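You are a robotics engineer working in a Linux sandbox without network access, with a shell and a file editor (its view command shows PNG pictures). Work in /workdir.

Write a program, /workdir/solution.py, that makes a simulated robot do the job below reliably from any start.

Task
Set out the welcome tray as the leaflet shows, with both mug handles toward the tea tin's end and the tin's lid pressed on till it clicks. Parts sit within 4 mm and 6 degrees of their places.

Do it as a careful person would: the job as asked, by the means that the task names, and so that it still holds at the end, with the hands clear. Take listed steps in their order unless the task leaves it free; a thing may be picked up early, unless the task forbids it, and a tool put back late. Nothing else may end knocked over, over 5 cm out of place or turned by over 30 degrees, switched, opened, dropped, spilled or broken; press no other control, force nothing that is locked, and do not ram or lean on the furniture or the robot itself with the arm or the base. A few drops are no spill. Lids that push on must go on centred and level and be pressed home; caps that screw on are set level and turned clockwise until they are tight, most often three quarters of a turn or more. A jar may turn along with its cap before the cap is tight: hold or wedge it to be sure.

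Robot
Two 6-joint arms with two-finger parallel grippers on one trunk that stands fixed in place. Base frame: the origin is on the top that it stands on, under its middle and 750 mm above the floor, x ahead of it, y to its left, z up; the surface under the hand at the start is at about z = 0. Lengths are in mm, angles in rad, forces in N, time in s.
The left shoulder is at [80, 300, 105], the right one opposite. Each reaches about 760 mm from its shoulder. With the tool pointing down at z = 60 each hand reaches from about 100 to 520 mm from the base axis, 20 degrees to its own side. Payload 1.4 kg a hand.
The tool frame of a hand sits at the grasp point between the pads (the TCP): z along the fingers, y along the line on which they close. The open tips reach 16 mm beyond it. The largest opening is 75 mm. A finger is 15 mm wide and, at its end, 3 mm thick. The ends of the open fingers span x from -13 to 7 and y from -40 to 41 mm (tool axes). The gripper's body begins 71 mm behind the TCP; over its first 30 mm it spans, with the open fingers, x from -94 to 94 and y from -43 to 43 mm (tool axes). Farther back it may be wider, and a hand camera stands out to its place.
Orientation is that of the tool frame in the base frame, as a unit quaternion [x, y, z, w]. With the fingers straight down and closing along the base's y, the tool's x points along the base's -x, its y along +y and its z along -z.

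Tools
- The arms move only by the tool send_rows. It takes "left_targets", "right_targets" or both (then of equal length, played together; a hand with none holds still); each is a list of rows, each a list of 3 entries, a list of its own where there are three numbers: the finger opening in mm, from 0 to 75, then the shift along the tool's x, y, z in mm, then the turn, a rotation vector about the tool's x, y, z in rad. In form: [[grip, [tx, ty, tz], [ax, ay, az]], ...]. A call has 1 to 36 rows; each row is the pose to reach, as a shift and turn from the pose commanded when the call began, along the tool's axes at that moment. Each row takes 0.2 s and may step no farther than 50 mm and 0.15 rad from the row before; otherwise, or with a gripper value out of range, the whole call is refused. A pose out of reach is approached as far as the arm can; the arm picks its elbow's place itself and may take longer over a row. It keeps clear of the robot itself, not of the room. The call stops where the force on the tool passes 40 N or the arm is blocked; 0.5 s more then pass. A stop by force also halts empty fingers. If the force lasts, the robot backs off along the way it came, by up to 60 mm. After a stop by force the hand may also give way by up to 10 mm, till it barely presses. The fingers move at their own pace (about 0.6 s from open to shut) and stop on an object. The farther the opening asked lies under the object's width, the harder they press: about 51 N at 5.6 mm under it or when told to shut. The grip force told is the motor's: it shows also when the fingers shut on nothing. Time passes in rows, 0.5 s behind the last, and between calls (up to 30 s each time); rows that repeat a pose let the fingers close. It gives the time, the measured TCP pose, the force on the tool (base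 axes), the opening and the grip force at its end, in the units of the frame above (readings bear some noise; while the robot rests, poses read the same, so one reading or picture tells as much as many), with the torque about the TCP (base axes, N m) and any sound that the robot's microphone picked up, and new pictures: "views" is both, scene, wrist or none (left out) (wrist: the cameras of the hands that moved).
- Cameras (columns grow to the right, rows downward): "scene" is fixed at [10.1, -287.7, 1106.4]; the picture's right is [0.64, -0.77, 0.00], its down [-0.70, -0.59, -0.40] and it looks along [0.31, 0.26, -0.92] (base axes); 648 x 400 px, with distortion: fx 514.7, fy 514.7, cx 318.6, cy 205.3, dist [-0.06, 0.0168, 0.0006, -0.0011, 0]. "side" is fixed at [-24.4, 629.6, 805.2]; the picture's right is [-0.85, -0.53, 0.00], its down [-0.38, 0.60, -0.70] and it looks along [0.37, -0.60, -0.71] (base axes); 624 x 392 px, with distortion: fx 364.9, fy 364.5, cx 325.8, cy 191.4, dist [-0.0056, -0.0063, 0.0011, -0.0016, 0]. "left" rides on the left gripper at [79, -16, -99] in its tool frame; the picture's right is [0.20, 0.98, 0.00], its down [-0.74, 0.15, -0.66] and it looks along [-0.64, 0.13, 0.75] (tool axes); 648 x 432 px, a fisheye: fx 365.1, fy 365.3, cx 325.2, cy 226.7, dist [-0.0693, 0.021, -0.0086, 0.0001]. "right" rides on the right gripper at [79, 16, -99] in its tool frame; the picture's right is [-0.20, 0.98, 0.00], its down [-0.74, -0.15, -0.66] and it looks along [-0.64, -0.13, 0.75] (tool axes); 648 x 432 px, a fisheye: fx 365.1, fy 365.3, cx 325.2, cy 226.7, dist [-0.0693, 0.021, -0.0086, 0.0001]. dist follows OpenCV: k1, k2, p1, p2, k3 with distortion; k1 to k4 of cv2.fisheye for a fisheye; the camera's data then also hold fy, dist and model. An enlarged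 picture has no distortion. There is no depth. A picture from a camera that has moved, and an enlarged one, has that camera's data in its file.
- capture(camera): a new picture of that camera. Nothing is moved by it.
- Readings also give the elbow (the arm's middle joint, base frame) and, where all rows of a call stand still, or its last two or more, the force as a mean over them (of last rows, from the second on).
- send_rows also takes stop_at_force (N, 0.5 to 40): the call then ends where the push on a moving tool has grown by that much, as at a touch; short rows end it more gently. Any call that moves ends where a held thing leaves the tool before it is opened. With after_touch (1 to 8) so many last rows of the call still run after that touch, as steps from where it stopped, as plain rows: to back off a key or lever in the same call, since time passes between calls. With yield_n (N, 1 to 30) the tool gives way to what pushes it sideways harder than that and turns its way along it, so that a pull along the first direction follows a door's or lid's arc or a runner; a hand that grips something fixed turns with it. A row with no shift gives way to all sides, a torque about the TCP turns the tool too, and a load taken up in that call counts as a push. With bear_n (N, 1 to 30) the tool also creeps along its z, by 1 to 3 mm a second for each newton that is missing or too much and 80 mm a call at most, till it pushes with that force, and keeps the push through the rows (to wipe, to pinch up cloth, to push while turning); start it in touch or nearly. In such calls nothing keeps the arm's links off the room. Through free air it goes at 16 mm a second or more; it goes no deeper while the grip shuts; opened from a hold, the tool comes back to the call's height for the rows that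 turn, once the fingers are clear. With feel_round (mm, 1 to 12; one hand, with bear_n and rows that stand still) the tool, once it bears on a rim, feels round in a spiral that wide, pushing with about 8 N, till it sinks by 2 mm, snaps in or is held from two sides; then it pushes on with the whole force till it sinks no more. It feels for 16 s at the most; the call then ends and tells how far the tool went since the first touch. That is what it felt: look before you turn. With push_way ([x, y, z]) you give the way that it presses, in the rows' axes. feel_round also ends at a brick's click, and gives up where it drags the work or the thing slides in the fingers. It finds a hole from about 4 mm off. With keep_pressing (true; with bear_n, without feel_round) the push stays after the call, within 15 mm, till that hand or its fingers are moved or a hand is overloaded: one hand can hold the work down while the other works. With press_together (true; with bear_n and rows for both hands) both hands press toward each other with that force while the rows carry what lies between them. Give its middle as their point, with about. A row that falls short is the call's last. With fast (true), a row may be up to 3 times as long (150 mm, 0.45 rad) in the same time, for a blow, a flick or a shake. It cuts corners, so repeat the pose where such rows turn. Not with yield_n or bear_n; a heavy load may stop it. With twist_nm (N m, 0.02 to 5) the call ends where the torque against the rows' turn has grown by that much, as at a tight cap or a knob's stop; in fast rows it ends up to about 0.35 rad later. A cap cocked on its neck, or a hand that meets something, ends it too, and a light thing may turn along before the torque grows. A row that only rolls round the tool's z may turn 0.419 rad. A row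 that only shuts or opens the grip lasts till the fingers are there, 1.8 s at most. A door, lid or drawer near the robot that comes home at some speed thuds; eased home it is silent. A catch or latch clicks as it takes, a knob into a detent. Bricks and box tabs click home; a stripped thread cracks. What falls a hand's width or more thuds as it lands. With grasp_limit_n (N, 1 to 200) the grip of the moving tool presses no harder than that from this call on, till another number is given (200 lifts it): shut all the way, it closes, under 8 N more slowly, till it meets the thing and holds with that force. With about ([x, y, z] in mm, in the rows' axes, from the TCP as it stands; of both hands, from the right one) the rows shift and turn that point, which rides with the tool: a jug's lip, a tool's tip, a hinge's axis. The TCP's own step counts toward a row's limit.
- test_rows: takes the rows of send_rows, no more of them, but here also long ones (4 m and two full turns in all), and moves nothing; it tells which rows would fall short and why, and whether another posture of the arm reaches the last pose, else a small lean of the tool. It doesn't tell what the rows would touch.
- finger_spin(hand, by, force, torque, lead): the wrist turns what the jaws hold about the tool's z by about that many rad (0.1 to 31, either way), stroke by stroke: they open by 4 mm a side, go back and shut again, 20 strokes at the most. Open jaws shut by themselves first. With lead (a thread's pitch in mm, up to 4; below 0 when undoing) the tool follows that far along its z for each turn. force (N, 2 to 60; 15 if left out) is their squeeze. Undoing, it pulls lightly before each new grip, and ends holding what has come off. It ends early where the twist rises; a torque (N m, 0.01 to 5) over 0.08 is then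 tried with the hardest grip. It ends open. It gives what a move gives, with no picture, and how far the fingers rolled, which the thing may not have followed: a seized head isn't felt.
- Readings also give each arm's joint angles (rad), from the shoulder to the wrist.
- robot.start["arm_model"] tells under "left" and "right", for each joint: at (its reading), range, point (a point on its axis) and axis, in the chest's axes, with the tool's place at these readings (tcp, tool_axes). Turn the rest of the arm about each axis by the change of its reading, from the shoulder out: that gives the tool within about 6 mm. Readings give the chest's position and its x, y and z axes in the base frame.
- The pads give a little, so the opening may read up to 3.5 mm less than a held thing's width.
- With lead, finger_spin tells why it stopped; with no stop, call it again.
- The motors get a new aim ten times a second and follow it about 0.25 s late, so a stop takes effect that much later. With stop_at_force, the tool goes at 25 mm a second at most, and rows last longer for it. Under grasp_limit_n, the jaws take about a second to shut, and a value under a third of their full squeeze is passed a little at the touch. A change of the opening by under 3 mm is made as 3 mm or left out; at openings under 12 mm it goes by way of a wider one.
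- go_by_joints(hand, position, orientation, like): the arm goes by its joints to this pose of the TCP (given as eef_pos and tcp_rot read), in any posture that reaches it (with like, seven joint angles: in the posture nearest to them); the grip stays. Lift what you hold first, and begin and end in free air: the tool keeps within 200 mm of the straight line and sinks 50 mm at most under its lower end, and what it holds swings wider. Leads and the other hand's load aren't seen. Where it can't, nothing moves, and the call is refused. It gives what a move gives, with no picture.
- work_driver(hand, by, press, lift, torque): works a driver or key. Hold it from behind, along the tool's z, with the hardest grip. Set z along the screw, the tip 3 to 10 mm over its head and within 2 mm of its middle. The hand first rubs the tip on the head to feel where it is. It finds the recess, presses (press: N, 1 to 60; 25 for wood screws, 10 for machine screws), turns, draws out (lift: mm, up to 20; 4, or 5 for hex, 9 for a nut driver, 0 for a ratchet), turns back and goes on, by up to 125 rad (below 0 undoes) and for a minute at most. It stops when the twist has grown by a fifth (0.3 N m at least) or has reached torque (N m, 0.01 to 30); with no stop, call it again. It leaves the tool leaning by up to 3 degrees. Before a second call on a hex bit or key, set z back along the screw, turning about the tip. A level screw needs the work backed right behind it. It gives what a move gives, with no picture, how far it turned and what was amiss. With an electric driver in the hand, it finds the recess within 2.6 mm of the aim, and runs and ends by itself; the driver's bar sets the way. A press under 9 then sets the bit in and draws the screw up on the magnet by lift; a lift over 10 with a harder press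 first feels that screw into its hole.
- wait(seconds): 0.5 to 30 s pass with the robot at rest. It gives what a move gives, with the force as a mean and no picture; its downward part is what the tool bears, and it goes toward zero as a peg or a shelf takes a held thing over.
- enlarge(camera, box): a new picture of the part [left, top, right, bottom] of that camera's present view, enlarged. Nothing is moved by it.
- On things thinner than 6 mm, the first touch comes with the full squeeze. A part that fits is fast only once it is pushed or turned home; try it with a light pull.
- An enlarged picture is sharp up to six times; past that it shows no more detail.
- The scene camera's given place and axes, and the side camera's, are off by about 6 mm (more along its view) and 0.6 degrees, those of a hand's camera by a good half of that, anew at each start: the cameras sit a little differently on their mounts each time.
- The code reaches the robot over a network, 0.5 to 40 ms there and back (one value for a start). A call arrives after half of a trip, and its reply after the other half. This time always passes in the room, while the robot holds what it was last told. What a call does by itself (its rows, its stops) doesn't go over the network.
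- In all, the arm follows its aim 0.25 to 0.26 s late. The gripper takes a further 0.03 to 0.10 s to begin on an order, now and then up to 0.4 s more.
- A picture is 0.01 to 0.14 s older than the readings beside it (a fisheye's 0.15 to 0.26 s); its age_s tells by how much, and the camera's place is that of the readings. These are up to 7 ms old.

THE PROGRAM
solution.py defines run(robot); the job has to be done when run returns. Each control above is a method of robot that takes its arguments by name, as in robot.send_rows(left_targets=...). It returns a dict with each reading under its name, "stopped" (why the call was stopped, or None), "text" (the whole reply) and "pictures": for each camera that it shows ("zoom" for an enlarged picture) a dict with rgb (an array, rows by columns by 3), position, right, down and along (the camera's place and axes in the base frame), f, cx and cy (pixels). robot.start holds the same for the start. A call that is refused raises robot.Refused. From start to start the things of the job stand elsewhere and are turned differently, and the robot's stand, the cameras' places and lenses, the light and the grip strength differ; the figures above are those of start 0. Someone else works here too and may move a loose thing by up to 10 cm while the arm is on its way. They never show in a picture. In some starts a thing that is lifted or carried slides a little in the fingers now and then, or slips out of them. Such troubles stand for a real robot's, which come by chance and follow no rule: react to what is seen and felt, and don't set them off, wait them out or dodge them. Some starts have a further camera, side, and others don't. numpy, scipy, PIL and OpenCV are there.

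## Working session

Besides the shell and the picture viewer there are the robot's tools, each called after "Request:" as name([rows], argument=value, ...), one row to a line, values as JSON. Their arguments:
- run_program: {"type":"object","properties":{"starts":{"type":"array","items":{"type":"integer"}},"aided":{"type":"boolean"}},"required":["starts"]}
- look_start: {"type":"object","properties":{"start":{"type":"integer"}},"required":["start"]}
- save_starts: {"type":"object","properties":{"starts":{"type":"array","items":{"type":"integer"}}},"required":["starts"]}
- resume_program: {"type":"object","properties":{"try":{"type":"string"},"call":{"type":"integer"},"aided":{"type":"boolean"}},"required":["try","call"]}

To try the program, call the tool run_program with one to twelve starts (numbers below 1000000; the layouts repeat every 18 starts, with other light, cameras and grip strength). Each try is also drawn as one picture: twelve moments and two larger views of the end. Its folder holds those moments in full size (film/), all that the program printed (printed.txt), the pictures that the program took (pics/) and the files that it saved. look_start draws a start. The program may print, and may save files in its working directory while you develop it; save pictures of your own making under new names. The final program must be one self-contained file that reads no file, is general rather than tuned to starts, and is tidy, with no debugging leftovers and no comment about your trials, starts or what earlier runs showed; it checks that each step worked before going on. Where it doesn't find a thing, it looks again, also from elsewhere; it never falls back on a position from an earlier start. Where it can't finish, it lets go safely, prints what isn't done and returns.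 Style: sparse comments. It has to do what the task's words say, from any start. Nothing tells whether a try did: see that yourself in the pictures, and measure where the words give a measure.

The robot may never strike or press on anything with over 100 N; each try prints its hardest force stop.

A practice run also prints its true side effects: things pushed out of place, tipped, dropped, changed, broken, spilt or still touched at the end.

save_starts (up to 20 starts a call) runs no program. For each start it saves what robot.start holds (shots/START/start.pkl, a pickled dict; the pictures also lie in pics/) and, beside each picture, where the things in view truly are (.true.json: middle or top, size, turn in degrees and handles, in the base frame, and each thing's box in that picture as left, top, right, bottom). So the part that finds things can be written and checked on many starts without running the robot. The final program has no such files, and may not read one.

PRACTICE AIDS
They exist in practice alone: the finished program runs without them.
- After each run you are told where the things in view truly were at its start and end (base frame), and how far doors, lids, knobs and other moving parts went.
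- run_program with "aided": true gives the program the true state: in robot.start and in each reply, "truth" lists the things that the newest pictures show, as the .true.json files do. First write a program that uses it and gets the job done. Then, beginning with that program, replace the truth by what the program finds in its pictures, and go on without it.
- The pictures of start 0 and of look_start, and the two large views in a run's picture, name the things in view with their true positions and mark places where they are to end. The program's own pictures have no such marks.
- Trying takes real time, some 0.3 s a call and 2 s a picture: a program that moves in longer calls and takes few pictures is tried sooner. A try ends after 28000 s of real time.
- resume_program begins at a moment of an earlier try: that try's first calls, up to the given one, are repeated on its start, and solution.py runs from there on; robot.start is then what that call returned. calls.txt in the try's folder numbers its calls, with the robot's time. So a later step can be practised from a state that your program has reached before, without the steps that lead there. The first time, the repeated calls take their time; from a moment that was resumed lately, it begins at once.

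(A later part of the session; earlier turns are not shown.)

Request:
run_program(starts=[9,0,1,8,4,6], aided=true)

```text
start 9: the program ran to its end; ended at 545 s after 354 calls; force stops 0; side effects: none; picture: runs/013_start9/film.png
truly, at the start (base frame, mm): welcome tray middle [337.0, 63.0, 11.0], turned -86.0 degrees; infuser mug middle [265.0, 325.0, 51.0], turned -165.0 degrees; tea infuser middle [380.0, 329.0, 43.0], turned 90.0 degrees; infuser lid middle [355.0, -325.0, 24.0], turned 90.0 degrees; mineral water bottle middle [465.0, -195.0, 90.0], turned 52.0 degrees; infuser mug middle [266.0, 436.0, 51.0], turned 150.0 degrees; tea infuser middle [379.0, 429.0, 43.0], turned 90.0 degrees; infuser lid middle [460.0, 379.0, 24.0], turned 90.0 degrees; mineral water bottle middle [473.0, -312.0, 90.0], turned 118.0 degrees; tea tin middle [327.0, -179.0, 43.0], turned 8.0 degrees; tin lid middle [265.0, -255.0, 16.0], turned 90.0 degrees; bottle board middle [355.0, -275.0, 4.0], turned -90.0 degrees; mug board middle [357.0, 379.0, 4.0], turned -90.0 degrees; duster middle [619.0, -309.0, 19.0], its own corners [[696.0, -290.0, 2.0], [603.0, -333.0, 2.0], [544.0, -418.0, 2.0], [678.0, -257.0, 5.0]], 29% lying open; hand brush middle [490.0, -680.0, 69.0], turned 160.0 degrees; duster middle [637.0, 435.0, 19.0], its own corners [[595.0, 437.0, 2.0], [580.0, 369.0, 18.0], [577.0, 366.0, 20.0], [668.0, 534.0, 2.0]], 25% lying open
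truly, at the end (base frame, mm): welcome tray middle [337.0, 63.0, 11.0], turned -86.0 degrees; infuser mug middle [295.0, 46.0, 53.0], turned -86.0 degrees; tea infuser middle [339.0, 259.0, 43.0], turned 125.0 degrees; infuser lid middle [355.0, -325.0, 24.0], turned 90.0 degrees; mineral water bottle middle [385.0, 125.0, 92.0], turned 86.0 degrees; infuser mug middle [289.0, 166.0, 53.0], turned -87.0 degrees; tea infuser middle [379.0, 429.0, 43.0], turned 90.0 degrees; infuser lid middle [460.0, 379.0, 24.0], turned 90.0 degrees; mineral water bottle middle [394.0, 5.0, 92.0], turned 167.0 degrees; tea tin middle [303.0, -66.0, 45.0], turned 27.0 degrees; tin lid middle [303.0, -66.0, 78.0], turned 35.0 degrees; tray leaflet middle [629.0, 67.0, 133.0], turned -90.0 degrees; bottle board middle [355.0, -275.0, 4.0], turned -90.0 degrees; mug board middle [357.0, 379.0, 4.0], turned -90.0 degrees
the infuser is not to be found
the infuser is not to be found
solution.py:1281: RuntimeWarning: invalid value encountered in scalar subtract
  if plans[0][0] - min(cost.min() for cost, _ in first.values()) - min(cost.min() for cost, _ in last.values()) > 10:
no grip reaches the infuser and its place
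no grip reaches the infuser and its place
no grip reaches the infuser and its place
no grip reaches the infuser and its place
Traceback (most recent call last):
  File "solution.py", line 1777, in run
    _run(_Rec(robot))
    ~~~~^^^^^^^^^^^^^
  File "solution.py", line 1651, in run
    Job(robot).work()
    ~~~~~~~~~~~~~~~^^
  File "solution.py", line 1645, in work
    self.fill(self.choose(kind, place), place)
    ~~~~~~~~~^^^^^^^^^^^^^^^^^^^^^^^^^^^^^^^^^
  File "solution.py", line 1639, in fill
    raise Trouble(f'the {thing.kind} is not in its place')
core.Trouble: the infuser is not in its place

cpu 177 calls 354

start 0: the program ran to its end; ended at 732 s after 529 calls; force stops 0; side effects: none; picture: runs/013_start0/film.png
truly, at the start (base frame, mm): welcome tray middle [314.0, 18.0, 11.0], turned -87.0 degrees; infuser mug middle [262.0, 281.0, 51.0], turned -167.0 degrees; tea infuser middle [376.0, 282.0, 43.0], turned 88.0 degrees; infuser lid middle [304.0, -412.0, 24.0], turned 7.0 degrees; mineral water bottle middle [478.0, -281.0, 90.0], turned -142.0 degrees; infuser mug middle [267.0, 392.0, 51.0], turned 148.0 degrees; tea infuser middle [380.0, 381.0, 43.0], turned 88.0 degrees; infuser lid middle [459.0, 329.0, 24.0], turned 88.0 degrees; mineral water bottle middle [392.0, -502.0, 40.0], turned 170.0 degrees; tea tin middle [385.0, -235.0, 43.0], turned 44.0 degrees; tin lid middle [333.0, -332.0, 16.0], turned -16.0 degrees; mug board middle [356.0, 332.0, 4.0], turned -92.0 degrees; bottle board middle [355.0, -324.0, 4.0], turned -90.0 degrees; duster middle [637.0, 385.0, 19.0], its own corners [[595.0, 387.0, 2.0], [580.0, 319.0, 18.0], [577.0, 316.0, 20.0], [668.0, 484.0, 2.0]], 25% lying open; hand brush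 middle [490.0, -730.0, 69.0], turned 160.0 degrees; tray leaflet middle [619.0, -6.0, 133.0], turned -92.0 degrees
truly, at the end (base frame, mm): welcome tray middle [314.0, 18.0, 11.0], turned -87.0 degrees; infuser mug middle [274.0, 0.0, 53.0], turned -86.0 degrees; tea infuser middle [271.0, 16.0, 75.0], turned 32.0 degrees; infuser lid middle [265.0, 138.0, 119.0], turned 100.0 degrees; mineral water bottle middle [363.0, 82.0, 92.0], turned -94.0 degrees; infuser mug middle [265.0, 121.0, 53.0], turned -87.0 degrees; tea infuser middle [264.0, 137.0, 75.0], turned 32.0 degrees; infuser lid middle [270.0, 17.0, 119.0], turned 24.0 degrees; mineral water bottle middle [368.0, -38.0, 92.0], turned -104.0 degrees; tea tin middle [280.0, -109.0, 45.0], turned 81.0 degrees; tin lid middle [280.0, -109.0, 78.0], turned 34.0 degrees; bottle board middle [355.0, -324.0, 4.0], turned -90.0 degrees; mug board middle [356.0, 332.0, 4.0], turned -92.0 degrees; duster middle [619.0, -359.0, 19.0], its own corners [[696.0, -340.0, 2.0], [603.0, -383.0, 2.0], [544.0, -468.0, 2.0], [678.0, -307.0, 5.0]], 29% lying open
cpu 142 calls 529

start 1: the program ran to its end; ended at 686 s after 491 calls; force stops 0; side effects: none; picture: runs/013_start1/film.png
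truly, at the start (base frame, mm): welcome tray middle [337.0, 8.0, 11.0], turned -89.0 degrees; infuser mug middle [261.0, 284.0, 51.0], turned -167.0 degrees; tea infuser middle [375.0, 284.0, 43.0], turned 88.0 degrees; infuser lid middle [258.0, -431.0, 22.0], turned -62.0 degrees; mineral water bottle middle [472.0, -119.0, 26.0], turned -2.0 degrees; infuser mug middle [266.0, 395.0, 51.0], turned 148.0 degrees; tea infuser middle [379.0, 384.0, 43.0], turned 88.0 degrees; infuser lid middle [458.0, 331.0, 24.0], turned 88.0 degrees; mineral water bottle middle [453.0, -370.0, 90.0], turned -70.0 degrees; tea tin middle [361.0, -410.0, 43.0], turned 117.0 degrees; tin lid middle [269.0, -277.0, 16.0], turned 73.0 degrees; mug board middle [355.0, 335.0, 4.0], turned -92.0 degrees; bottle board middle [355.0, -325.0, 4.0], turned -90.0 degrees; duster middle [637.0, 385.0, 19.0], its own corners [[595.0, 387.0, 2.0], [580.0, 319.0, 18.0], [577.0, 316.0, 20.0], [668.0, 484.0, 2.0]], 25% lying open; hand brush middle [490.0, -730.0, 69.0], turned 160.0 degrees; tray leaflet middle [631.0, 11.0, 133.0], turned -91.0 degrees
truly, at the end (base frame, mm): welcome tray middle [335.0, 8.0, 11.0], turned -89.0 degrees; infuser mug middle [293.0, -7.0, 53.0], turned -89.0 degrees; tea infuser middle [290.0, 8.0, 75.0], turned 43.0 degrees; infuser lid middle [290.0, 128.0, 119.0], turned 43.0 degrees; mineral water bottle middle [387.0, -50.0, 92.0], turned -75.0 degrees; infuser mug middle [292.0, 113.0, 53.0], turned -89.0 degrees; tea infuser middle [290.0, 129.0, 75.0], turned 47.0 degrees; infuser lid middle [289.0, 9.0, 119.0], turned 31.0 degrees; mineral water bottle middle [385.0, 68.0, 92.0], turned -9.0 degrees; tea tin middle [294.0, -117.0, 45.0], turned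 163.0 degrees; tin lid middle [294.0, -117.0, 78.0], turned 164.0 degrees; mug board middle [355.0, 335.0, 4.0], turned -92.0 degrees; bottle board middle [355.0, -325.0, 4.0], turned -90.0 degrees; duster middle [619.0, -359.0, 19.0], its own corners [[696.0, -340.0, 2.0], [603.0, -383.0, 2.0], [544.0, -468.0, 2.0], [678.0, -307.0, 5.0]], 29% lying open
cpu 145 calls 491

start 8: the program ran to its end; ended at 618 s after 449 calls; force stops 0; side effects: none; picture: runs/013_start8/film.png
truly, at the start (base frame, mm): welcome tray middle [335.0, 24.0, 11.0], turned -90.0 degrees; infuser mug middle [259.0, 300.0, 51.0], turned -168.0 degrees; tea infuser middle [373.0, 298.0, 43.0], turned 87.0 degrees; infuser lid middle [331.0, -428.0, 24.0], turned -62.0 degrees; mineral water bottle middle [499.0, -147.0, 27.0], turned -179.0 degrees; infuser mug middle [267.0, 411.0, 51.0], turned 147.0 degrees; tea infuser middle [379.0, 398.0, 43.0], turned 87.0 degrees; infuser lid middle [457.0, 343.0, 24.0], turned 87.0 degrees; mineral water bottle middle [477.0, -374.0, 90.0], turned 24.0 degrees; tea tin middle [347.0, -320.0, 43.0], turned -174.0 degrees; tin lid middle [268.0, -317.0, 16.0], turned 86.0 degrees; mug board middle [354.0, 349.0, 4.0], turned -93.0 degrees; bottle board middle [357.0, -342.0, 4.0], turned -94.0 degrees; duster middle [619.0, -359.0, 19.0], its own corners [[696.0, -340.0, 2.0], [603.0, -383.0, 2.0], [544.0, -468.0, 2.0], [678.0, -307.0, 5.0]], 29% lying open; duster middle [637.0, 385.0, 19.0], its own corners [[595.0, 387.0, 2.0], [580.0, 319.0, 18.0], [577.0, 316.0, 20.0], [668.0, 484.0, 2.0]], 25% lying open; tray leaflet middle [613.0, -19.0, 133.0], turned -90.0 degrees
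truly, at the end (base frame, mm): welcome tray middle [335.0, 24.0, 11.0], turned -90.0 degrees; infuser mug middle [293.0, 9.0, 53.0], turned -89.0 degrees; tea infuser middle [290.0, 25.0, 75.0], turned 27.0 degrees; infuser lid middle [293.0, 145.0, 119.0], turned 28.0 degrees; mineral water bottle middle [387.0, -36.0, 92.0], turned 98.0 degrees; infuser mug middle [294.0, 130.0, 53.0], turned -89.0 degrees; tea infuser middle [292.0, 146.0, 75.0], turned 43.0 degrees; infuser lid middle [290.0, 25.0, 119.0], turned 27.0 degrees; mineral water bottle middle [388.0, 84.0, 92.0], turned 84.0 degrees; tea tin middle [293.0, -102.0, 45.0], turned -127.0 degrees; tin lid middle [293.0, -102.0, 78.0], turned 132.0 degrees; bottle board middle [357.0, -342.0, 4.0], turned -94.0 degrees; mug board middle [354.0, 349.0, 4.0], turned -93.0 degrees; duster middle [619.0, -359.0, 19.0], its own corners [[696.0, -340.0, 2.0], [603.0, -383.0, 2.0], [544.0, -468.0, 2.0], [678.0, -307.0, 5.0]], 29% lying open
cpu 128 calls 449

start 4: the program ran to its end; ended at 703 s after 522 calls; force stops 0; side effects: none; picture: runs/013_start4/film.png
truly, at the start (base frame, mm): welcome tray middle [340.0, 119.0, 11.0], turned -94.0 degrees; infuser mug middle [259.0, 396.0, 51.0], turned -163.0 degrees; tea infuser middle [373.0, 402.0, 43.0], turned 92.0 degrees; infuser lid middle [349.0, -216.0, 24.0], turned 178.0 degrees; mineral water bottle middle [453.0, -135.0, 90.0], turned -11.0 degrees; infuser mug middle [258.0, 507.0, 51.0], turned 152.0 degrees; tea infuser middle [371.0, 502.0, 43.0], turned 92.0 degrees; infuser lid middle [453.0, 455.0, 24.0], turned 92.0 degrees; mineral water bottle middle [310.0, -131.0, 90.0], turned -102.0 degrees; tea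 tin middle [265.0, -338.0, 41.0], turned -71.0 degrees; tin lid middle [356.0, -327.0, 15.0], turned 64.0 degrees; bottle board middle [355.0, -225.0, 4.0], turned -90.0 degrees; mug board middle [350.0, 452.0, 4.0], turned -88.0 degrees; duster middle [619.0, -259.0, 19.0], its own corners [[696.0, -240.0, 2.0], [603.0, -283.0, 2.0], [544.0, -368.0, 2.0], [678.0, -207.0, 5.0]], 29% lying open; hand brush middle [490.0, -630.0, 69.0], turned 160.0 degrees; duster middle [637.0, 485.0, 19.0], its own corners [[595.0, 487.0, 2.0], [580.0, 419.0, 18.0], [577.0, 416.0, 20.0], [668.0, 584.0, 2.0]], 25% lying open
truly, at the end (base frame, mm): welcome tray middle [340.0, 119.0, 11.0], turned -94.0 degrees; infuser mug middle [296.0, 108.0, 53.0], turned -94.0 degrees; tea infuser middle [295.0, 125.0, 75.0], turned 42.0 degrees; infuser lid middle [295.0, 124.0, 119.0], turned -141.0 degrees; mineral water bottle middle [387.0, 54.0, 92.0], turned 15.0 degrees; infuser mug middle [305.0, 227.0, 53.0], turned -94.0 degrees; tea infuser middle [307.0, 242.0, 75.0], turned 31.0 degrees; infuser lid middle [308.0, 242.0, 119.0], turned 42.0 degrees; mineral water bottle middle [396.0, 175.0, 92.0], turned -60.0 degrees; tea tin middle [289.0, -1.0, 45.0], turned 1.0 degrees; tin lid middle [289.0, -1.0, 78.0], turned -163.0 degrees; mug board middle [350.0, 452.0, 4.0], turned -88.0 degrees; bottle board middle [355.0, -225.0, 4.0], turned -90.0 degrees; hand brush middle [490.0, -630.0, 69.0], turned 160.0 degrees
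the left arm was stopped: stopped in row 7 (left hand): the held thing left the tool; the commanded pose is now the measured one
cpu 128 calls 522

start 6: the program ran to its end; ended at 624 s after 459 calls; force stops 0; side effects: none; picture: runs/013_start6/film.png
truly, at the start (base frame, mm): welcome tray middle [324.0, 11.0, 11.0], turned -97.0 degrees; infuser mug middle [263.0, 281.0, 51.0], turned -165.0 degrees; tea infuser middle [377.0, 285.0, 43.0], turned 90.0 degrees; infuser lid middle [314.0, -410.0, 24.0], turned -131.0 degrees; mineral water bottle middle [449.0, -234.0, 90.0], turned 10.0 degrees; infuser mug middle [264.0, 392.0, 51.0], turned 150.0 degrees; tea infuser middle [377.0, 385.0, 43.0], turned 90.0 degrees; infuser lid middle [458.0, 335.0, 24.0], turned 90.0 degrees; mineral water bottle middle [418.0, -395.0, 90.0], turned -120.0 degrees; tea tin middle [365.0, -258.0, 43.0], turned 54.0 degrees; tin lid middle [275.0, -227.0, 16.0], turned 171.0 degrees; mug board middle [355.0, 335.0, 4.0], turned -90.0 degrees; bottle board middle [355.0, -325.0, 4.0], turned -90.0 degrees; duster middle [637.0, 385.0, 19.0], its own corners [[595.0, 387.0, 2.0], [580.0, 319.0, 18.0], [577.0, 316.0, 20.0], [668.0, 484.0, 2.0]], 25% lying open; hand brush middle [490.0, -730.0, 69.0], turned 160.0 degrees; tray leaflet middle [625.0, -31.0, 133.0], turned -92.0 degrees
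truly, at the end (base frame, mm): welcome tray middle [324.0, 11.0, 11.0], turned -97.0 degrees; infuser mug middle [279.0, 1.0, 53.0], turned -98.0 degrees; tea infuser middle [279.0, 18.0, 75.0], turned 36.0 degrees; infuser lid middle [293.0, 137.0, 119.0], turned -34.0 degrees; mineral water bottle middle [382.0, 65.0, 92.0], turned 47.0 degrees; infuser mug middle [295.0, 121.0, 53.0], turned -97.0 degrees; tea infuser middle [295.0, 137.0, 75.0], turned 38.0 degrees; infuser lid middle [279.0, 19.0, 119.0], turned 37.0 degrees; mineral water bottle middle [367.0, -55.0, 92.0], turned -67.0 degrees; tea tin middle [267.0, -108.0, 45.0], turned 74.0 degrees; tin lid middle [267.0, -108.0, 78.0], turned -166.0 degrees; mug board middle [355.0, 335.0, 4.0], turned -90.0 degrees; bottle board middle [355.0, -325.0, 4.0], turned -90.0 degrees; duster middle [619.0, -359.0, 19.0], its own corners [[696.0, -340.0, 2.0], [603.0, -383.0, 2.0], [544.0, -468.0, 2.0], [678.0, -307.0, 5.0]], 29% lying open
cpu 125 calls 459
```

```bash
cd /workdir && pkill -f mon.txt; ps aux | head -30; ls; ls runs; wc -l src/*.py; tail -20 v/mon.txt
```

```text
USER       PID %CPU %MEM    VSZ   RSS TTY      STAT START   TIME COMMAND
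root         1  0.4  0.3  65516 13344 ?        S<Ll 03:00   0:31 /process_api --firecracker-init --addr 0.0.0.0:2024 --max-ws-buffer-size 32768 --block-local-connections --log-vsock-port 5002 --control-vsock-port 5001 --listen-vsock-port 2024 --tcp-readiness-only --auth-required
root         2  0.0  0.0      0     0 ?        S    03:00   0:00 [kthreadd]
root         3  0.0  0.0      0     0 ?        S    03:00   0:00 [pool_workqueue_release]
root         4  0.0  0.0      0     0 ?        I<   03:00   0:00 [kworker/R-rcu_gp]
root         5  0.0  0.0      0     0 ?        I<   03:00   0:00 [kworker/R-sync_wq]
root         6  0.0  0.0      0     0 ?        I<   03:00   0:00 [kworker/R-kvfree_rcu_reclaim]
root         7  0.0  0.0      0     0 ?        I<   03:00   0:00 [kworker/R-slub_flushwq]
root         8  0.0  0.0      0     0 ?        I<   03:00   0:00 [kworker/R-netns]
root        10  0.0  0.0      0     0 ?        I<   03:00   0:00 [kworker/0:0H-kblockd]
root        13  0.0  0.0      0     0 ?        I<   03:00   0:00 [kworker/R-mm_percpu_wq]
root        14  0.0  0.0      0     0 ?        S    03:00   0:00 [ksoftirqd/0]
root        15  0.0  0.0      0     0 ?        I    03:00   0:00 [rcu_preempt]
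root        16  0.0  0.0      0     0 ?        S    03:00   0:00 [rcu_exp_par_gp_kthread_worker/0]
root        17  0.0  0.0      0     0 ?        S    03:00   0:00 [rcu_exp_gp_kthread_worker]
root        18  0.0  0.0      0     0 ?        S    03:00   0:00 [migration/0]
root        19  0.0  0.0      0     0 ?        I<   03:00   0:00 [kworker/R-vmap_drain]
root        20  0.0  0.0      0     0 ?        I<   03:00   0:00 [kworker/R-vmap_drain_helpers]
root        21  0.0  0.0      0     0 ?        S    03:00   0:00 [cpuhp/0]
root        22  0.0  0.0      0     0 ?        S    03:00   0:00 [cpuhp/1]
root        23  0.0  0.0      0     0 ?        S    03:00   0:00 [migration/1]
root        24  0.0  0.0      0     0 ?        S    03:00   0:00 [ksoftirqd/1]
root        26  0.0  0.0      0     0 ?        I<   03:00   0:00 [kworker/1:0H-kblockd]
root        27  0.0  0.0      0     0 ?        S    03:00   0:00 [kdevtmpfs]
root        28  0.0  0.0      0     0 ?        I<   03:00   0:00 [kworker/R-inet_frag_wq]
root        29  0.0  0.0      0     0 ?        I    03:00   0:00 [rcu_tasks_kthread]
root        30  0.0  0.0      0     0 ?        I    03:00   0:00 [rcu_tasks_rude_kthread]
root        31  0.0  0.0      0     0 ?        I<   03:00   0:00 [kworker/R-cgroup_pidlist_destroy]
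root        32  0.0  0.0      0     0 ?        S    03:00   0:00 [kauditd]
root        33  0.0  0.0      0     0 ?        S<   03:00   0:00 [pr/ttyS0]
build.sh
dev
mont.py
pics
runs
shots
solution.py
src
start0
v
002_start17
004_start6
005_start24
005_start6
006_start6
007_start6
008_start8
009_start6
010_start6
011_start6
012_start6
012_start7
012_start9
013_start0
013_start1
013_start4
013_start6
013_start8
013_start9
  128 src/a_geometry.py
  226 src/b_shapes.py
  375 src/c_sight.py
  117 src/d_arm.py
  311 src/e_cell.py
  138 src/f_plan.py
  231 src/g_hand.py
  127 src/h_job.py
  129 src/z_debug.py
 1782 total
 0.4 18932   50 /process_api --firecracker-init --addr 0.0.0.0:2024 --max-ws-buffer-size 32768 --block-local-c
05:06:23
%CPU   RSS NLWP COMMAND
 0.4 16116   50 /process_api --firecracker-init --addr 0.0.0.0:2024 --max-ws-buffer-size 32768 --block-local-c
05:07:23
%CPU   RSS NLWP COMMAND
 0.4 13348   50 /process_api --firecracker-init --addr 0.0.0.0:2024 --max-ws-buffer-size 32768 --block-local-c
 0.0  4200    1 sh -c while true; do date +%T; ps -eo pcpu,rss,nlwp,args --sort=-rss | head -7 | cut -c1-110; 
 0.0  3952    1 ps -eo pcpu,rss,nlwp,args --sort=-rss
 0.0  3464    1 bash /dev/fd/3
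 0.0  3368    1 cut -c1-110
```

```bash
cd /workdir && cat src/a_geometry.py src/b_shapes.py
```

```text
"""Sets out the welcome tray: bottles, tea tin and its lid, mugs, infusers and their lids.

Known shapes are fitted to the edges in the pictures. One Kalman filter holds the places of the
things together with the errors of arms and cameras. Lengths are in mm, poses are 4 x 4 matrices.
"""
import itertools

import cv2
import numpy as np
from scipy.linalg import block_diag
from scipy.spatial import ConvexHull, cKDTree
from scipy.spatial.transform import Rotation

DEG = np.pi / 180
X, Y, Z = 0, 1, 2
DOWN = np.diag([-1.0, 1.0, -1.0, 1.0])
norm = np.linalg.norm
rng = np.random.default_rng(0)


class Trouble(Exception):
    """A step did not work out; it may be tried again."""


# ---------------------------------------------------------------- poses

def unit(v):
    return v / (norm(v, axis=-1, keepdims=True) + 1e-9)


def shift(x=0.0, y=0.0, z=0.0):
    T = np.zeros(np.broadcast(x, y, z).shape + (4, 4)) + np.eye(4)
    T[..., 0, 3], T[..., 1, 3], T[..., 2, 3] = x, y, z
    return T


def turn(axis, angle):
    T = np.zeros(np.shape(angle) + (4, 4)) + np.eye(4)
    i, j = (axis + 1) % 3, (axis + 2) % 3
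    T[..., i, i] = T[..., j, j] = np.cos(angle)
    T[..., j, i], T[..., i, j] = np.sin(angle), -np.sin(angle)
    return T


def frame(rotation, position):
    T = shift(*np.moveaxis(np.asarray(position, float), -1, 0))
    T[..., :3, :3] = rotation
    return T


def screw(d):
    """The pose of a shift d[:3] and a rotation vector d[3:]."""
    angle = norm(d[..., 3:], axis=-1)[..., None, None] + 1e-12
    K = np.cross(np.eye(3), d[..., None, 3:]) / angle
    return frame(np.eye(3) + np.sin(angle) * K + (1 - np.cos(angle)) * K @ K, d[..., :3])


def unscrew(T):
    v = Rotation.from_matrix(T[..., :3, :3].reshape(-1, 3, 3)).as_rotvec()
    return np.concatenate([T[..., :3, 3], v.reshape(T.shape[:-2] + (3,))], -1)


def inverse(T):
    R = np.swapaxes(T[..., :3, :3], -1, -2)
    return frame(R, -(R @ T[..., :3, 3:])[..., 0])


def apply(T, points):
    if np.ndim(points) == 1:
        return T[..., :3, :3] @ points + T[..., :3, 3]
    return points @ np.swapaxes(T[..., :3, :3], -1, -2) + T[..., None, :3, 3]


def lean(T):
    return np.arccos(np.clip(T[..., 2, 2], -1, 1))


def heading(T):
    return np.arctan2(T[..., 1, 0], T[..., 0, 0])


def grid(*axes):
    return np.stack(np.meshgrid(*axes, indexing='ij'), -1).reshape(-1, len(axes)).astype(float)


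# ---------------------------------------------------------------- kinematics

CHAIN = [((0, 0, 0), Z), ((20, 0, 0), Y), ((0, 0, 264), Y), ((-60, 0, 245), Y), ((0, 0, 74), X), ((0, 0, 0), Z)]
FLANGE = shift(44, 0, 166.26)
FOREARM, CRANK = np.hypot(245, 60), np.arctan2(60, 245)
LOW = np.array([-2.58, -1.535, CRANK + 0.25, -1.535, -1.535, -2.059])
HIGH = np.array([2.58, 2.059, 3.054, 1.535, 1.535, 2.059])


def links(side, q):
    """The frames of the six joints and of the tool; side is 1 for the left arm, -1 for the right."""
    T, frames = shift(60, 300 * side, 105), []
    for k, (offset, axis) in enumerate(CHAIN):
        T = T @ shift(*offset) @ turn(axis, q[..., k])
        frames.append(T)
    return frames + [T @ FLANGE]


def joints(side, T):
    """Inverse kinematics; an unreachable pose gives a stretched elbow, which is beyond the limits."""
    W = shift(-60, -300 * side, -105) @ T @ inverse(FLANGE)
    base = np.arctan2(W[..., 1, 3], W[..., 0, 3])
    M = turn(Z, -base) @ W
    swing = -np.arcsin(np.clip(M[..., 1, 2], -1, 1))
    pitch = np.arctan2(M[..., 0, 2], M[..., 2, 2]) % (2 * np.pi)
    roll = heading(turn(X, -swing) @ turn(Y, -pitch) @ M)
    r, z = M[..., 0, 3] - 20 - 74 * np.sin(pitch), M[..., 2, 3] - 74 * np.cos(pitch)
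    bend = np.arccos(np.clip((r * r + z * z - 264 ** 2 - FOREARM ** 2) / (2 * 264 * FOREARM), -1, 1))
    shoulder = np.arctan2(r, z) - np.arctan2(FOREARM * np.sin(bend), 264 + FOREARM * np.cos(bend))
    return np.stack([base, shoulder, bend + CRANK, pitch - shoulder - bend - CRANK, swing, roll], -1)


def leeway(q):
    return np.minimum(q - LOW, HIGH - q).min(-1)


def torques(frames, point, force):
    """The joint torques (N m) of a force (N) that acts at a point of the hand."""
    F = np.stack(frames[:6], -3)
    axes = np.stack([T[..., :3, axis] for T, (_, axis) in zip(frames, CHAIN)], -2)
    return (np.cross(point[..., None, :] - F[..., :3, 3], force) * axes).sum(-1) / 1000


# ---------------------------------------------------------------- shapes

def box(low, high):
    return grid(*zip(low, high))


def outline(a, b, z, weight=1.0):
    c = [(a, b, z), (-a, b, z), (-a, -b, z), (a, -b, z)]
    return [(c[i - 1], c[i], weight) for i in range(4)]


def hull_hides(planes, points, rays, lengths, grow=0.0):
    depth, rate = points @ planes[:, :3].T + planes[:, 3] - grow, rays @ planes[:, :3].T + 1e-12
    t = -depth / rate
    enter, leave = np.where(rate < 0, t, 0).max(1), np.where(rate > 0, t, np.inf).min(1)
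    return np.maximum(enter, 0) < np.minimum(leave, lengths)


def lathe_hides(profile, points, rays, lengths):
    (x, y, z), (dx, dy, dz) = points.T[:, :, None], rays.T[:, :, None]
    (r0, z0), (r1, z1) = profile[:-1, :2].T, profile[1:, :2].T
    flat = z0 == z1
    slope = (r1 - r0) / np.where(flat, 1, z1 - z0)
    with np.errstate(all='ignore'):
        t = (z0 - z) / dz
        r = np.hypot(x + t * dx, y + t * dy)
        hit = flat & (t > 1) & (t < lengths[:, None]) & ((r - r0) * (r - r1) < 0)
        m = r0 + slope * (z - z0)
        a, b = dx * dx + dy * dy - (slope * dz) ** 2, x * dx + y * dy - m * slope * dz
        root = np.sqrt(b * b - a * (x * x + y * y - m * m))
        for t in ((-b - root) / a, (-b + root) / a):
            hit |= ~flat & (t > 1) & (t < lengths[:, None]) & ((z + t * dz - z0) * (z + t * dz - z1) <= 0)
    return hit.any(1)


class Shape:
    """What a thing looks like and the room it takes.

    lathes: (centre, profile), the profile in rows of radius, height and weight of the edge there
    paint: (colour, points on the surface); on a round thing they face its x axis
    solids: blocks as centre, half sizes and a radius round their upright edges
    rests: the poses in which it can lie on a level top
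    """

    def __init__(self, lathes=(), lines=(), hulls=(), tube=None, paint=(), solids=(), rests=(np.eye(4),)):
        self.lathes = [(np.array(c, float), np.array(p, float)) for c, p in lathes]
        self.hulls = [np.unique(ConvexHull(h).equations.round(6), axis=0) for h in hulls]
        self.tube, self.rests, self.solids = tube, rests, np.array(solids, float).reshape(-1, 7)
        self.round = len(lathes) == 1
        self.symmetric = self.round and tube is None
        self.paint = [(colour, np.array(points, float)) for colour, points in paint]
        rows = []
        for centre, profile in self.lathes:
            for r, z, weight in profile[profile[:, 2] > 0]:
                a = np.linspace(0, 2 * np.pi, int(24 + 1.3 * r), endpoint=False)
                ring = np.c_[np.cos(a), np.sin(a), 0 * a] * r
                rows.append(np.c_[centre + ring + [0, 0, z], np.cross([0, 0, a[1]], ring), weight + 0 * a])
        self.fixed = np.vstack(rows + [self.stroke(*line) for line in lines])
        low, high = self.fixed[:, :3].min(0), self.fixed[:, :3].max(0)
        self.middle, self.size = (low + high) / 2, high - low
        self.reach = norm(self.size) / 2 + (0 if tube is None else 15)
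        self.skin = np.array([(x + p * np.sign(np.cos(a)) + r * np.cos(a), y + q * np.sign(np.sin(a)) + r * np.sin(a), z + dz)
                              for x, y, z, p, q, h, r in self.solids for a in np.arange(12) * np.pi / 6
                              for dz in np.linspace(-h, h, 2 + int(h / 18))])
        self.sketches = None

    @staticmethod
    def stroke(a, b, weight):
        a, step = np.array(a, float), np.subtract(b, a)
        n = int(min(norm(step) / 2.5 + 1, 45))
        return np.c_[a + np.outer(np.arange(n) + 0.5, step / n), np.tile(np.r_[step / n, weight], (n, 1))]

    def edges(self, eye):
        """The edges seen from eye, in rows of point, tangent and weight."""
        rows = [self.fixed]
        for centre, profile in self.lathes:
            e = eye - centre
            for (r0, z0, _), (r1, z1, _) in zip(profile[:-1], profile[1:]):
                if z1 - z0 > 2.5:
                    c = (r0 + (r1 - r0) / (z1 - z0) * (e[2] - z0)) / (np.hypot(e[0], e[1]) + 1e-9)
                    for a in np.arctan2(e[1], e[0]) + np.array([-1, 1]) * np.arccos(c) if abs(c) < 0.97 else ():
                        out = np.array([np.cos(a), np.sin(a), 0])
                        rows.append(self.stroke(centre + r0 * out + [0, 0, z0], centre + r1 * out + [0, 0, z1], 1))
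        if self.tube is not None:
            path, radius = self.tube
            mid, step = (path[1:] + path[:-1]) / 2, np.diff(path, axis=0)
            across = unit(np.cross(step, eye - mid)) * radius
            rows += [np.c_[mid + sign * across, step, np.ones(len(mid))] for sign in (-1, 1)]
        rows = np.vstack(rows)
        return rows[~self.hides(rows[:, :3], eye)]

    def hides(self, points, eye):
        lengths = norm(eye - points, axis=1)
        rays = (eye - points) / lengths[:, None]
        hidden = np.zeros(len(points), bool)
        for centre, profile in self.lathes:
            top = profile[:, 1].max()
            miss = norm(np.cross(centre + [0, 0, top / 2] - points, rays), axis=1)
            near = miss < np.hypot(profile[:, 0].max(), top / 2)
            if near.any():
                hidden[near] |= lathe_hides(profile, points[near] - centre, rays[near], lengths[near])
        for planes in self.hulls:
            hidden |= hull_hides(planes, points, rays, lengths, -0.1)
        return hidden

    def sketch(self, poses, eye):
        """Poses turned to face the eye, and for each a few of the edges that show from there."""
        if self.sketches is None:
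            angles = (np.arange(12) + 0.5) * np.pi / 12 if self.round else [0]
            self.sketches = []
            for a in angles:
                rows = self.edges(self.middle + 400 * np.array([np.sin(a), 0, np.cos(a)]))
                if self.round:
                    rows = rows[np.hypot(rows[:, 0], rows[:, 1]) < self.size[0] / 2 + 1]
                share = np.cumsum(rows[:, 6] * norm(rows[:, 3:6], axis=1))
                self.sketches.append(rows[np.searchsorted(share, (np.arange(80) + 0.5) / 80 * share[-1]), :6])
            self.sketches = np.array(self.sketches)
        if not self.round:
            return poses, np.zeros(len(poses), int)
        e = unit(apply(inverse(poses), eye) - self.middle)
        return poses @ turn(Z, np.arctan2(e[:, 1], e[:, 0])), (np.arccos(e[:, 2]) * 11.999 / np.pi).astype(int)

    def distance(self, points):
        """Signed distance from points in the thing's own frame."""
        best = np.inf
        for x, y, z, a, b, h, r in self.solids:
            u, v = np.abs(points[..., 0] - x) - a, np.abs(points[..., 1] - y) - b
            side = np.hypot(np.maximum(u, 0), np.maximum(v, 0)) + np.minimum(np.maximum(u, v), 0) - r
            top = np.abs(points[..., 2] - z) - h
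            outside = np.hypot(np.maximum(side, 0), np.maximum(top, 0))
            best = np.minimum(best, outside + np.minimum(np.maximum(side, top), 0))
        return best


def drum(radius, bottom, top, x=0, y=0):
    return x, y, (bottom + top) / 2, 0, 0, (top - bottom) / 2, radius


def face(*spots, spread=(-0.7, 0, 0.7)):
    return [(r * np.cos(a), r * np.sin(a), z) for r, z in spots for a in spread]


def turned(profile, **more):
    return Shape([((0, 0, 0), profile)], **more)


def lying(radius, tilt=90):
    return shift(z=radius) @ turn(Y, tilt * DEG)


ALL_ROUND = np.arange(6) * np.pi / 3
UPRIGHT = np.eye(4)
TOPS = {'tray': 10, 'board': 8}
RINGS = {'bottle': [(-60, 52), (60, 52)], 'mug': [(0, -42), (-120, -42)], 'tin': [(125, -42)]}
BORES = {'bottle': 28.4, 'mug': 35.4, 'tin': 27.4}
HANDLE = np.array([(x, 0, 73) for x in (36, 40, 44)]
                  + [(48.2 + 10 * np.sin(a), 0, 63 + 10 * np.cos(a)) for a in np.linspace(0, np.pi / 2, 5)]
                  + [(58.2, 0, z) for z in np.linspace(59.8, 43.8, 6)]
                  + [(48.2 + 10 * np.cos(a), 0, 40.6 - 10 * np.sin(a)) for a in np.linspace(0, np.pi / 2, 5)]
                  + [(x, 0, 30.6) for x in (44, 40, 36)])

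SHAPES = {
    'tray': Shape(
        [((x, y, 0), [(r + 4.8, 10, .5), (r + 4.8, 21.2, 1), (r + 1.3, 21.2, 1), (r, 18.1, 1), (r, 10, .5)])
         for kind, r in BORES.items() for x, y in RINGS[kind]],
        outline(178, 98, 22) + outline(172.7, 92.7, 22) + outline(178, 98, 4) + outline(172.7, 92.7, 10, .5),
        [box((-178, -98, 0), (178, -92.7, 22)), box((-178, 92.7, 0), (178, 98, 22)),
         box((-178, -98, 0), (-172.7, 98, 22)), box((172.7, -98, 0), (178, 98, 22))],
        paint=[('wood', [(-145, 60, 10), (0, 60, 10), (145, 60, 10), (-60, -50, 10), (65, -50, 10)])],
        solids=[(0, 0, 5, 178, 98, 5, 0)] + [(0, 95.3 * s, 11, 178, 2.7, 11, 0) for s in (-1, 1)]
        + [(175.3 * s, 0, 11, 2.7, 98, 11, 0) for s in (-1, 1)]
        + [drum(r + 4.8, 0, 21.2, x, y) for kind, r in BORES.items() for x, y in RINGS[kind]]),
    'board': Shape(
        (), outline(99.4, 134.4, 8) + outline(99.4, 134.4, 1.7), [box((-99.4, -134.4, 1.7), (99.4, 134.4, 8))],
        paint=[('pine', grid((-85, 0, 85), (-120, -40, 40, 120), [8]))], solids=[(0, 0, 4, 100, 135, 4, 0)]),
    'leaflet': Shape(
        (), outline(148.5, 210, 0), paint=[('grey', grid((-135, 0, 135), (-195, -100, 0, 100, 195), [0]))],
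        solids=[(0, 0, -30, 150, 210, 31, 0)], rests=[shift(z=134) @ turn(Y, -59 * DEG)]),
    'bottle': turned(
        [(0, 0, 0), (22, 0, .5), (26.6, 3.3, .5), (26.6, 104.3, 0), (11.6, 145, 0), (11.6, 150, 0), (13.5, 150, 1),
         (13.5, 164, 1), (0, 164, 0)],
        paint=[('green', face((26.6, 14), (26.6, 96), (23, 114), (17, 130)))],
        solids=[drum(27, 0, 112), drum(22, 112, 130), drum(14.5, 130, 164)],
        rests=[UPRIGHT, lying(27), lying(27, 80)]),
    'tin': turned(
        [(0, 0, 0), (23.9, 0, .5), (25.4, 2, .5), (25.4, 60.3, 1), (23.7, 60.3, .5), (23.7, 68, .5), (22.2, 70, 1),
         (0, 70, 0)],
        paint=[('red', face((25.4, 15), (25.4, 32), (25.4, 50))), ('grey', face((12, 70)))],
        solids=[drum(26, 0, 70)], rests=[UPRIGHT, lying(26)]),
    'tin lid': turned(
        [(0, 0, 0), (27.2, 0, 1), (27.2, 13.5, 1), (26.1, 15, .5), (0, 15, 0)],
        paint=[('red', face((20, 15), (8, 15), spread=ALL_ROUND) + face((27.2, 7)))], solids=[drum(27.5, 0, 15)]),
    'mug': turned(
        [(0, 0, 0), (30.2, 0, .5), (34.1, 5.6, .5), (34.1, 74, 1), (34.1, 79, 1), (34.1, 83.5, 1), (32.6, 85, 0),
         (30.4, 84, 1), (30.4, 5, 0), (0, 5, 0)], tube=(HANDLE, 4),
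        paint=[('grey', face((34, 20), (34, 45), (34, 64)) + face((15, 85), spread=ALL_ROUND))],
        solids=[drum(34, 0, 85), (46, 0, 52, 12, 0, 25, 4.5)], rests=[UPRIGHT, lying(34)]),
    'infuser': turned(
        [(0, 0, 0), (22.9, 0, .5), (26.9, 4, .5), (26.9, 55, 0), (33, 55, 1), (33, 58.1, 1), (27.1, 58.1, .5),
         (27.1, 69, 1), (24.3, 68, 1), (24.3, 3, 0), (0, 3, 0)],
        paint=[('grey', face((27, 15), (27, 40), (27, 63)) + face((12, 69), spread=ALL_ROUND))],
        solids=[drum(27, 0, 69), drum(33, 55, 58)], rests=[UPRIGHT, lying(27, 83)]),
    'infuser lid': turned(
        [(0, 0, 0), (20.5, 0, .5), (23.8, 3.1, 0), (23.8, 6.3, 0), (28.9, 6.3, 1), (28.9, 9.2, 1), (6.8, 14.2, .5),
         (8.6, 17.7, 0), (8.6, 29.2, .5), (6.5, 31, 1), (0, 31, 0)],
        paint=[('teal', face((24, 10), (15, 12), spread=ALL_ROUND) + face((8.6, 23)))],
        solids=[drum(29, 0, 12), drum(9, 12, 31)]),
}

# A finger in the tool's axes, with y counted outward from its gripping face.
KNUCKLE = [(7.7, 0, -13), (-28, 0, -13), (7.7, 7, -13), (-28, 6, -13)]
FINGER = [np.array(KNUCKLE + [(7.6, 0, 16), (-3, 0, 16), (7.6, 2.5, 16), (-3, 2.5, 16)], float),
          np.array(KNUCKLE + [(7, 24, -50), (7, 24, -68), (7, 3, -68), (-72, 3, -54), (-72, 3, -68),
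                              (-72, 16, -54), (-72, 16, -68)], float)]
FINGER_HULLS = [ConvexHull(h).equations for h in FINGER]
FINGER_SKIN = np.unique(np.round([a + (b - a) * t for h in FINGER for a, b in itertools.combinations(h, 2)
                                  if a[0] == b[0] or (a[0] < 0) == (b[0] < 0) or a[2] == b[2]
                                  for t in np.linspace(0, 1, 2 + int(norm(b - a) / 22))]), axis=0)
FINGER_SKIN = FINGER_SKIN[np.unique(FINGER_SKIN // [12, 5, 12], axis=0, return_index=True)[1]]
PALM = ConvexHull(box((-90, -52, -100), (14, 52, -66))).equations
PALM_BALLS = np.c_[grid((-76, -52, -28, -3), (-42, -14, 14, 42), [-86]), np.full(16, 18)]
OPEN_JAWS = Shape(lines=[(np.multiply(a, [1, s, 1]), np.multiply(b, [1, s, 1]), w) for s in (-1, 1) for a, b, w in (
    ((-6.9, 36.8, 10), (-48, 39.5, -34.6), 1), ((7.6, 40.4, 11), (7.8, 44.5, -13), 1),
    ((7.8, 44.5, -13), (6.9, 60.85, -49.9), 1), ((7.6, 36.7, 8), (7.2, 40.8, -55), .5))])
```

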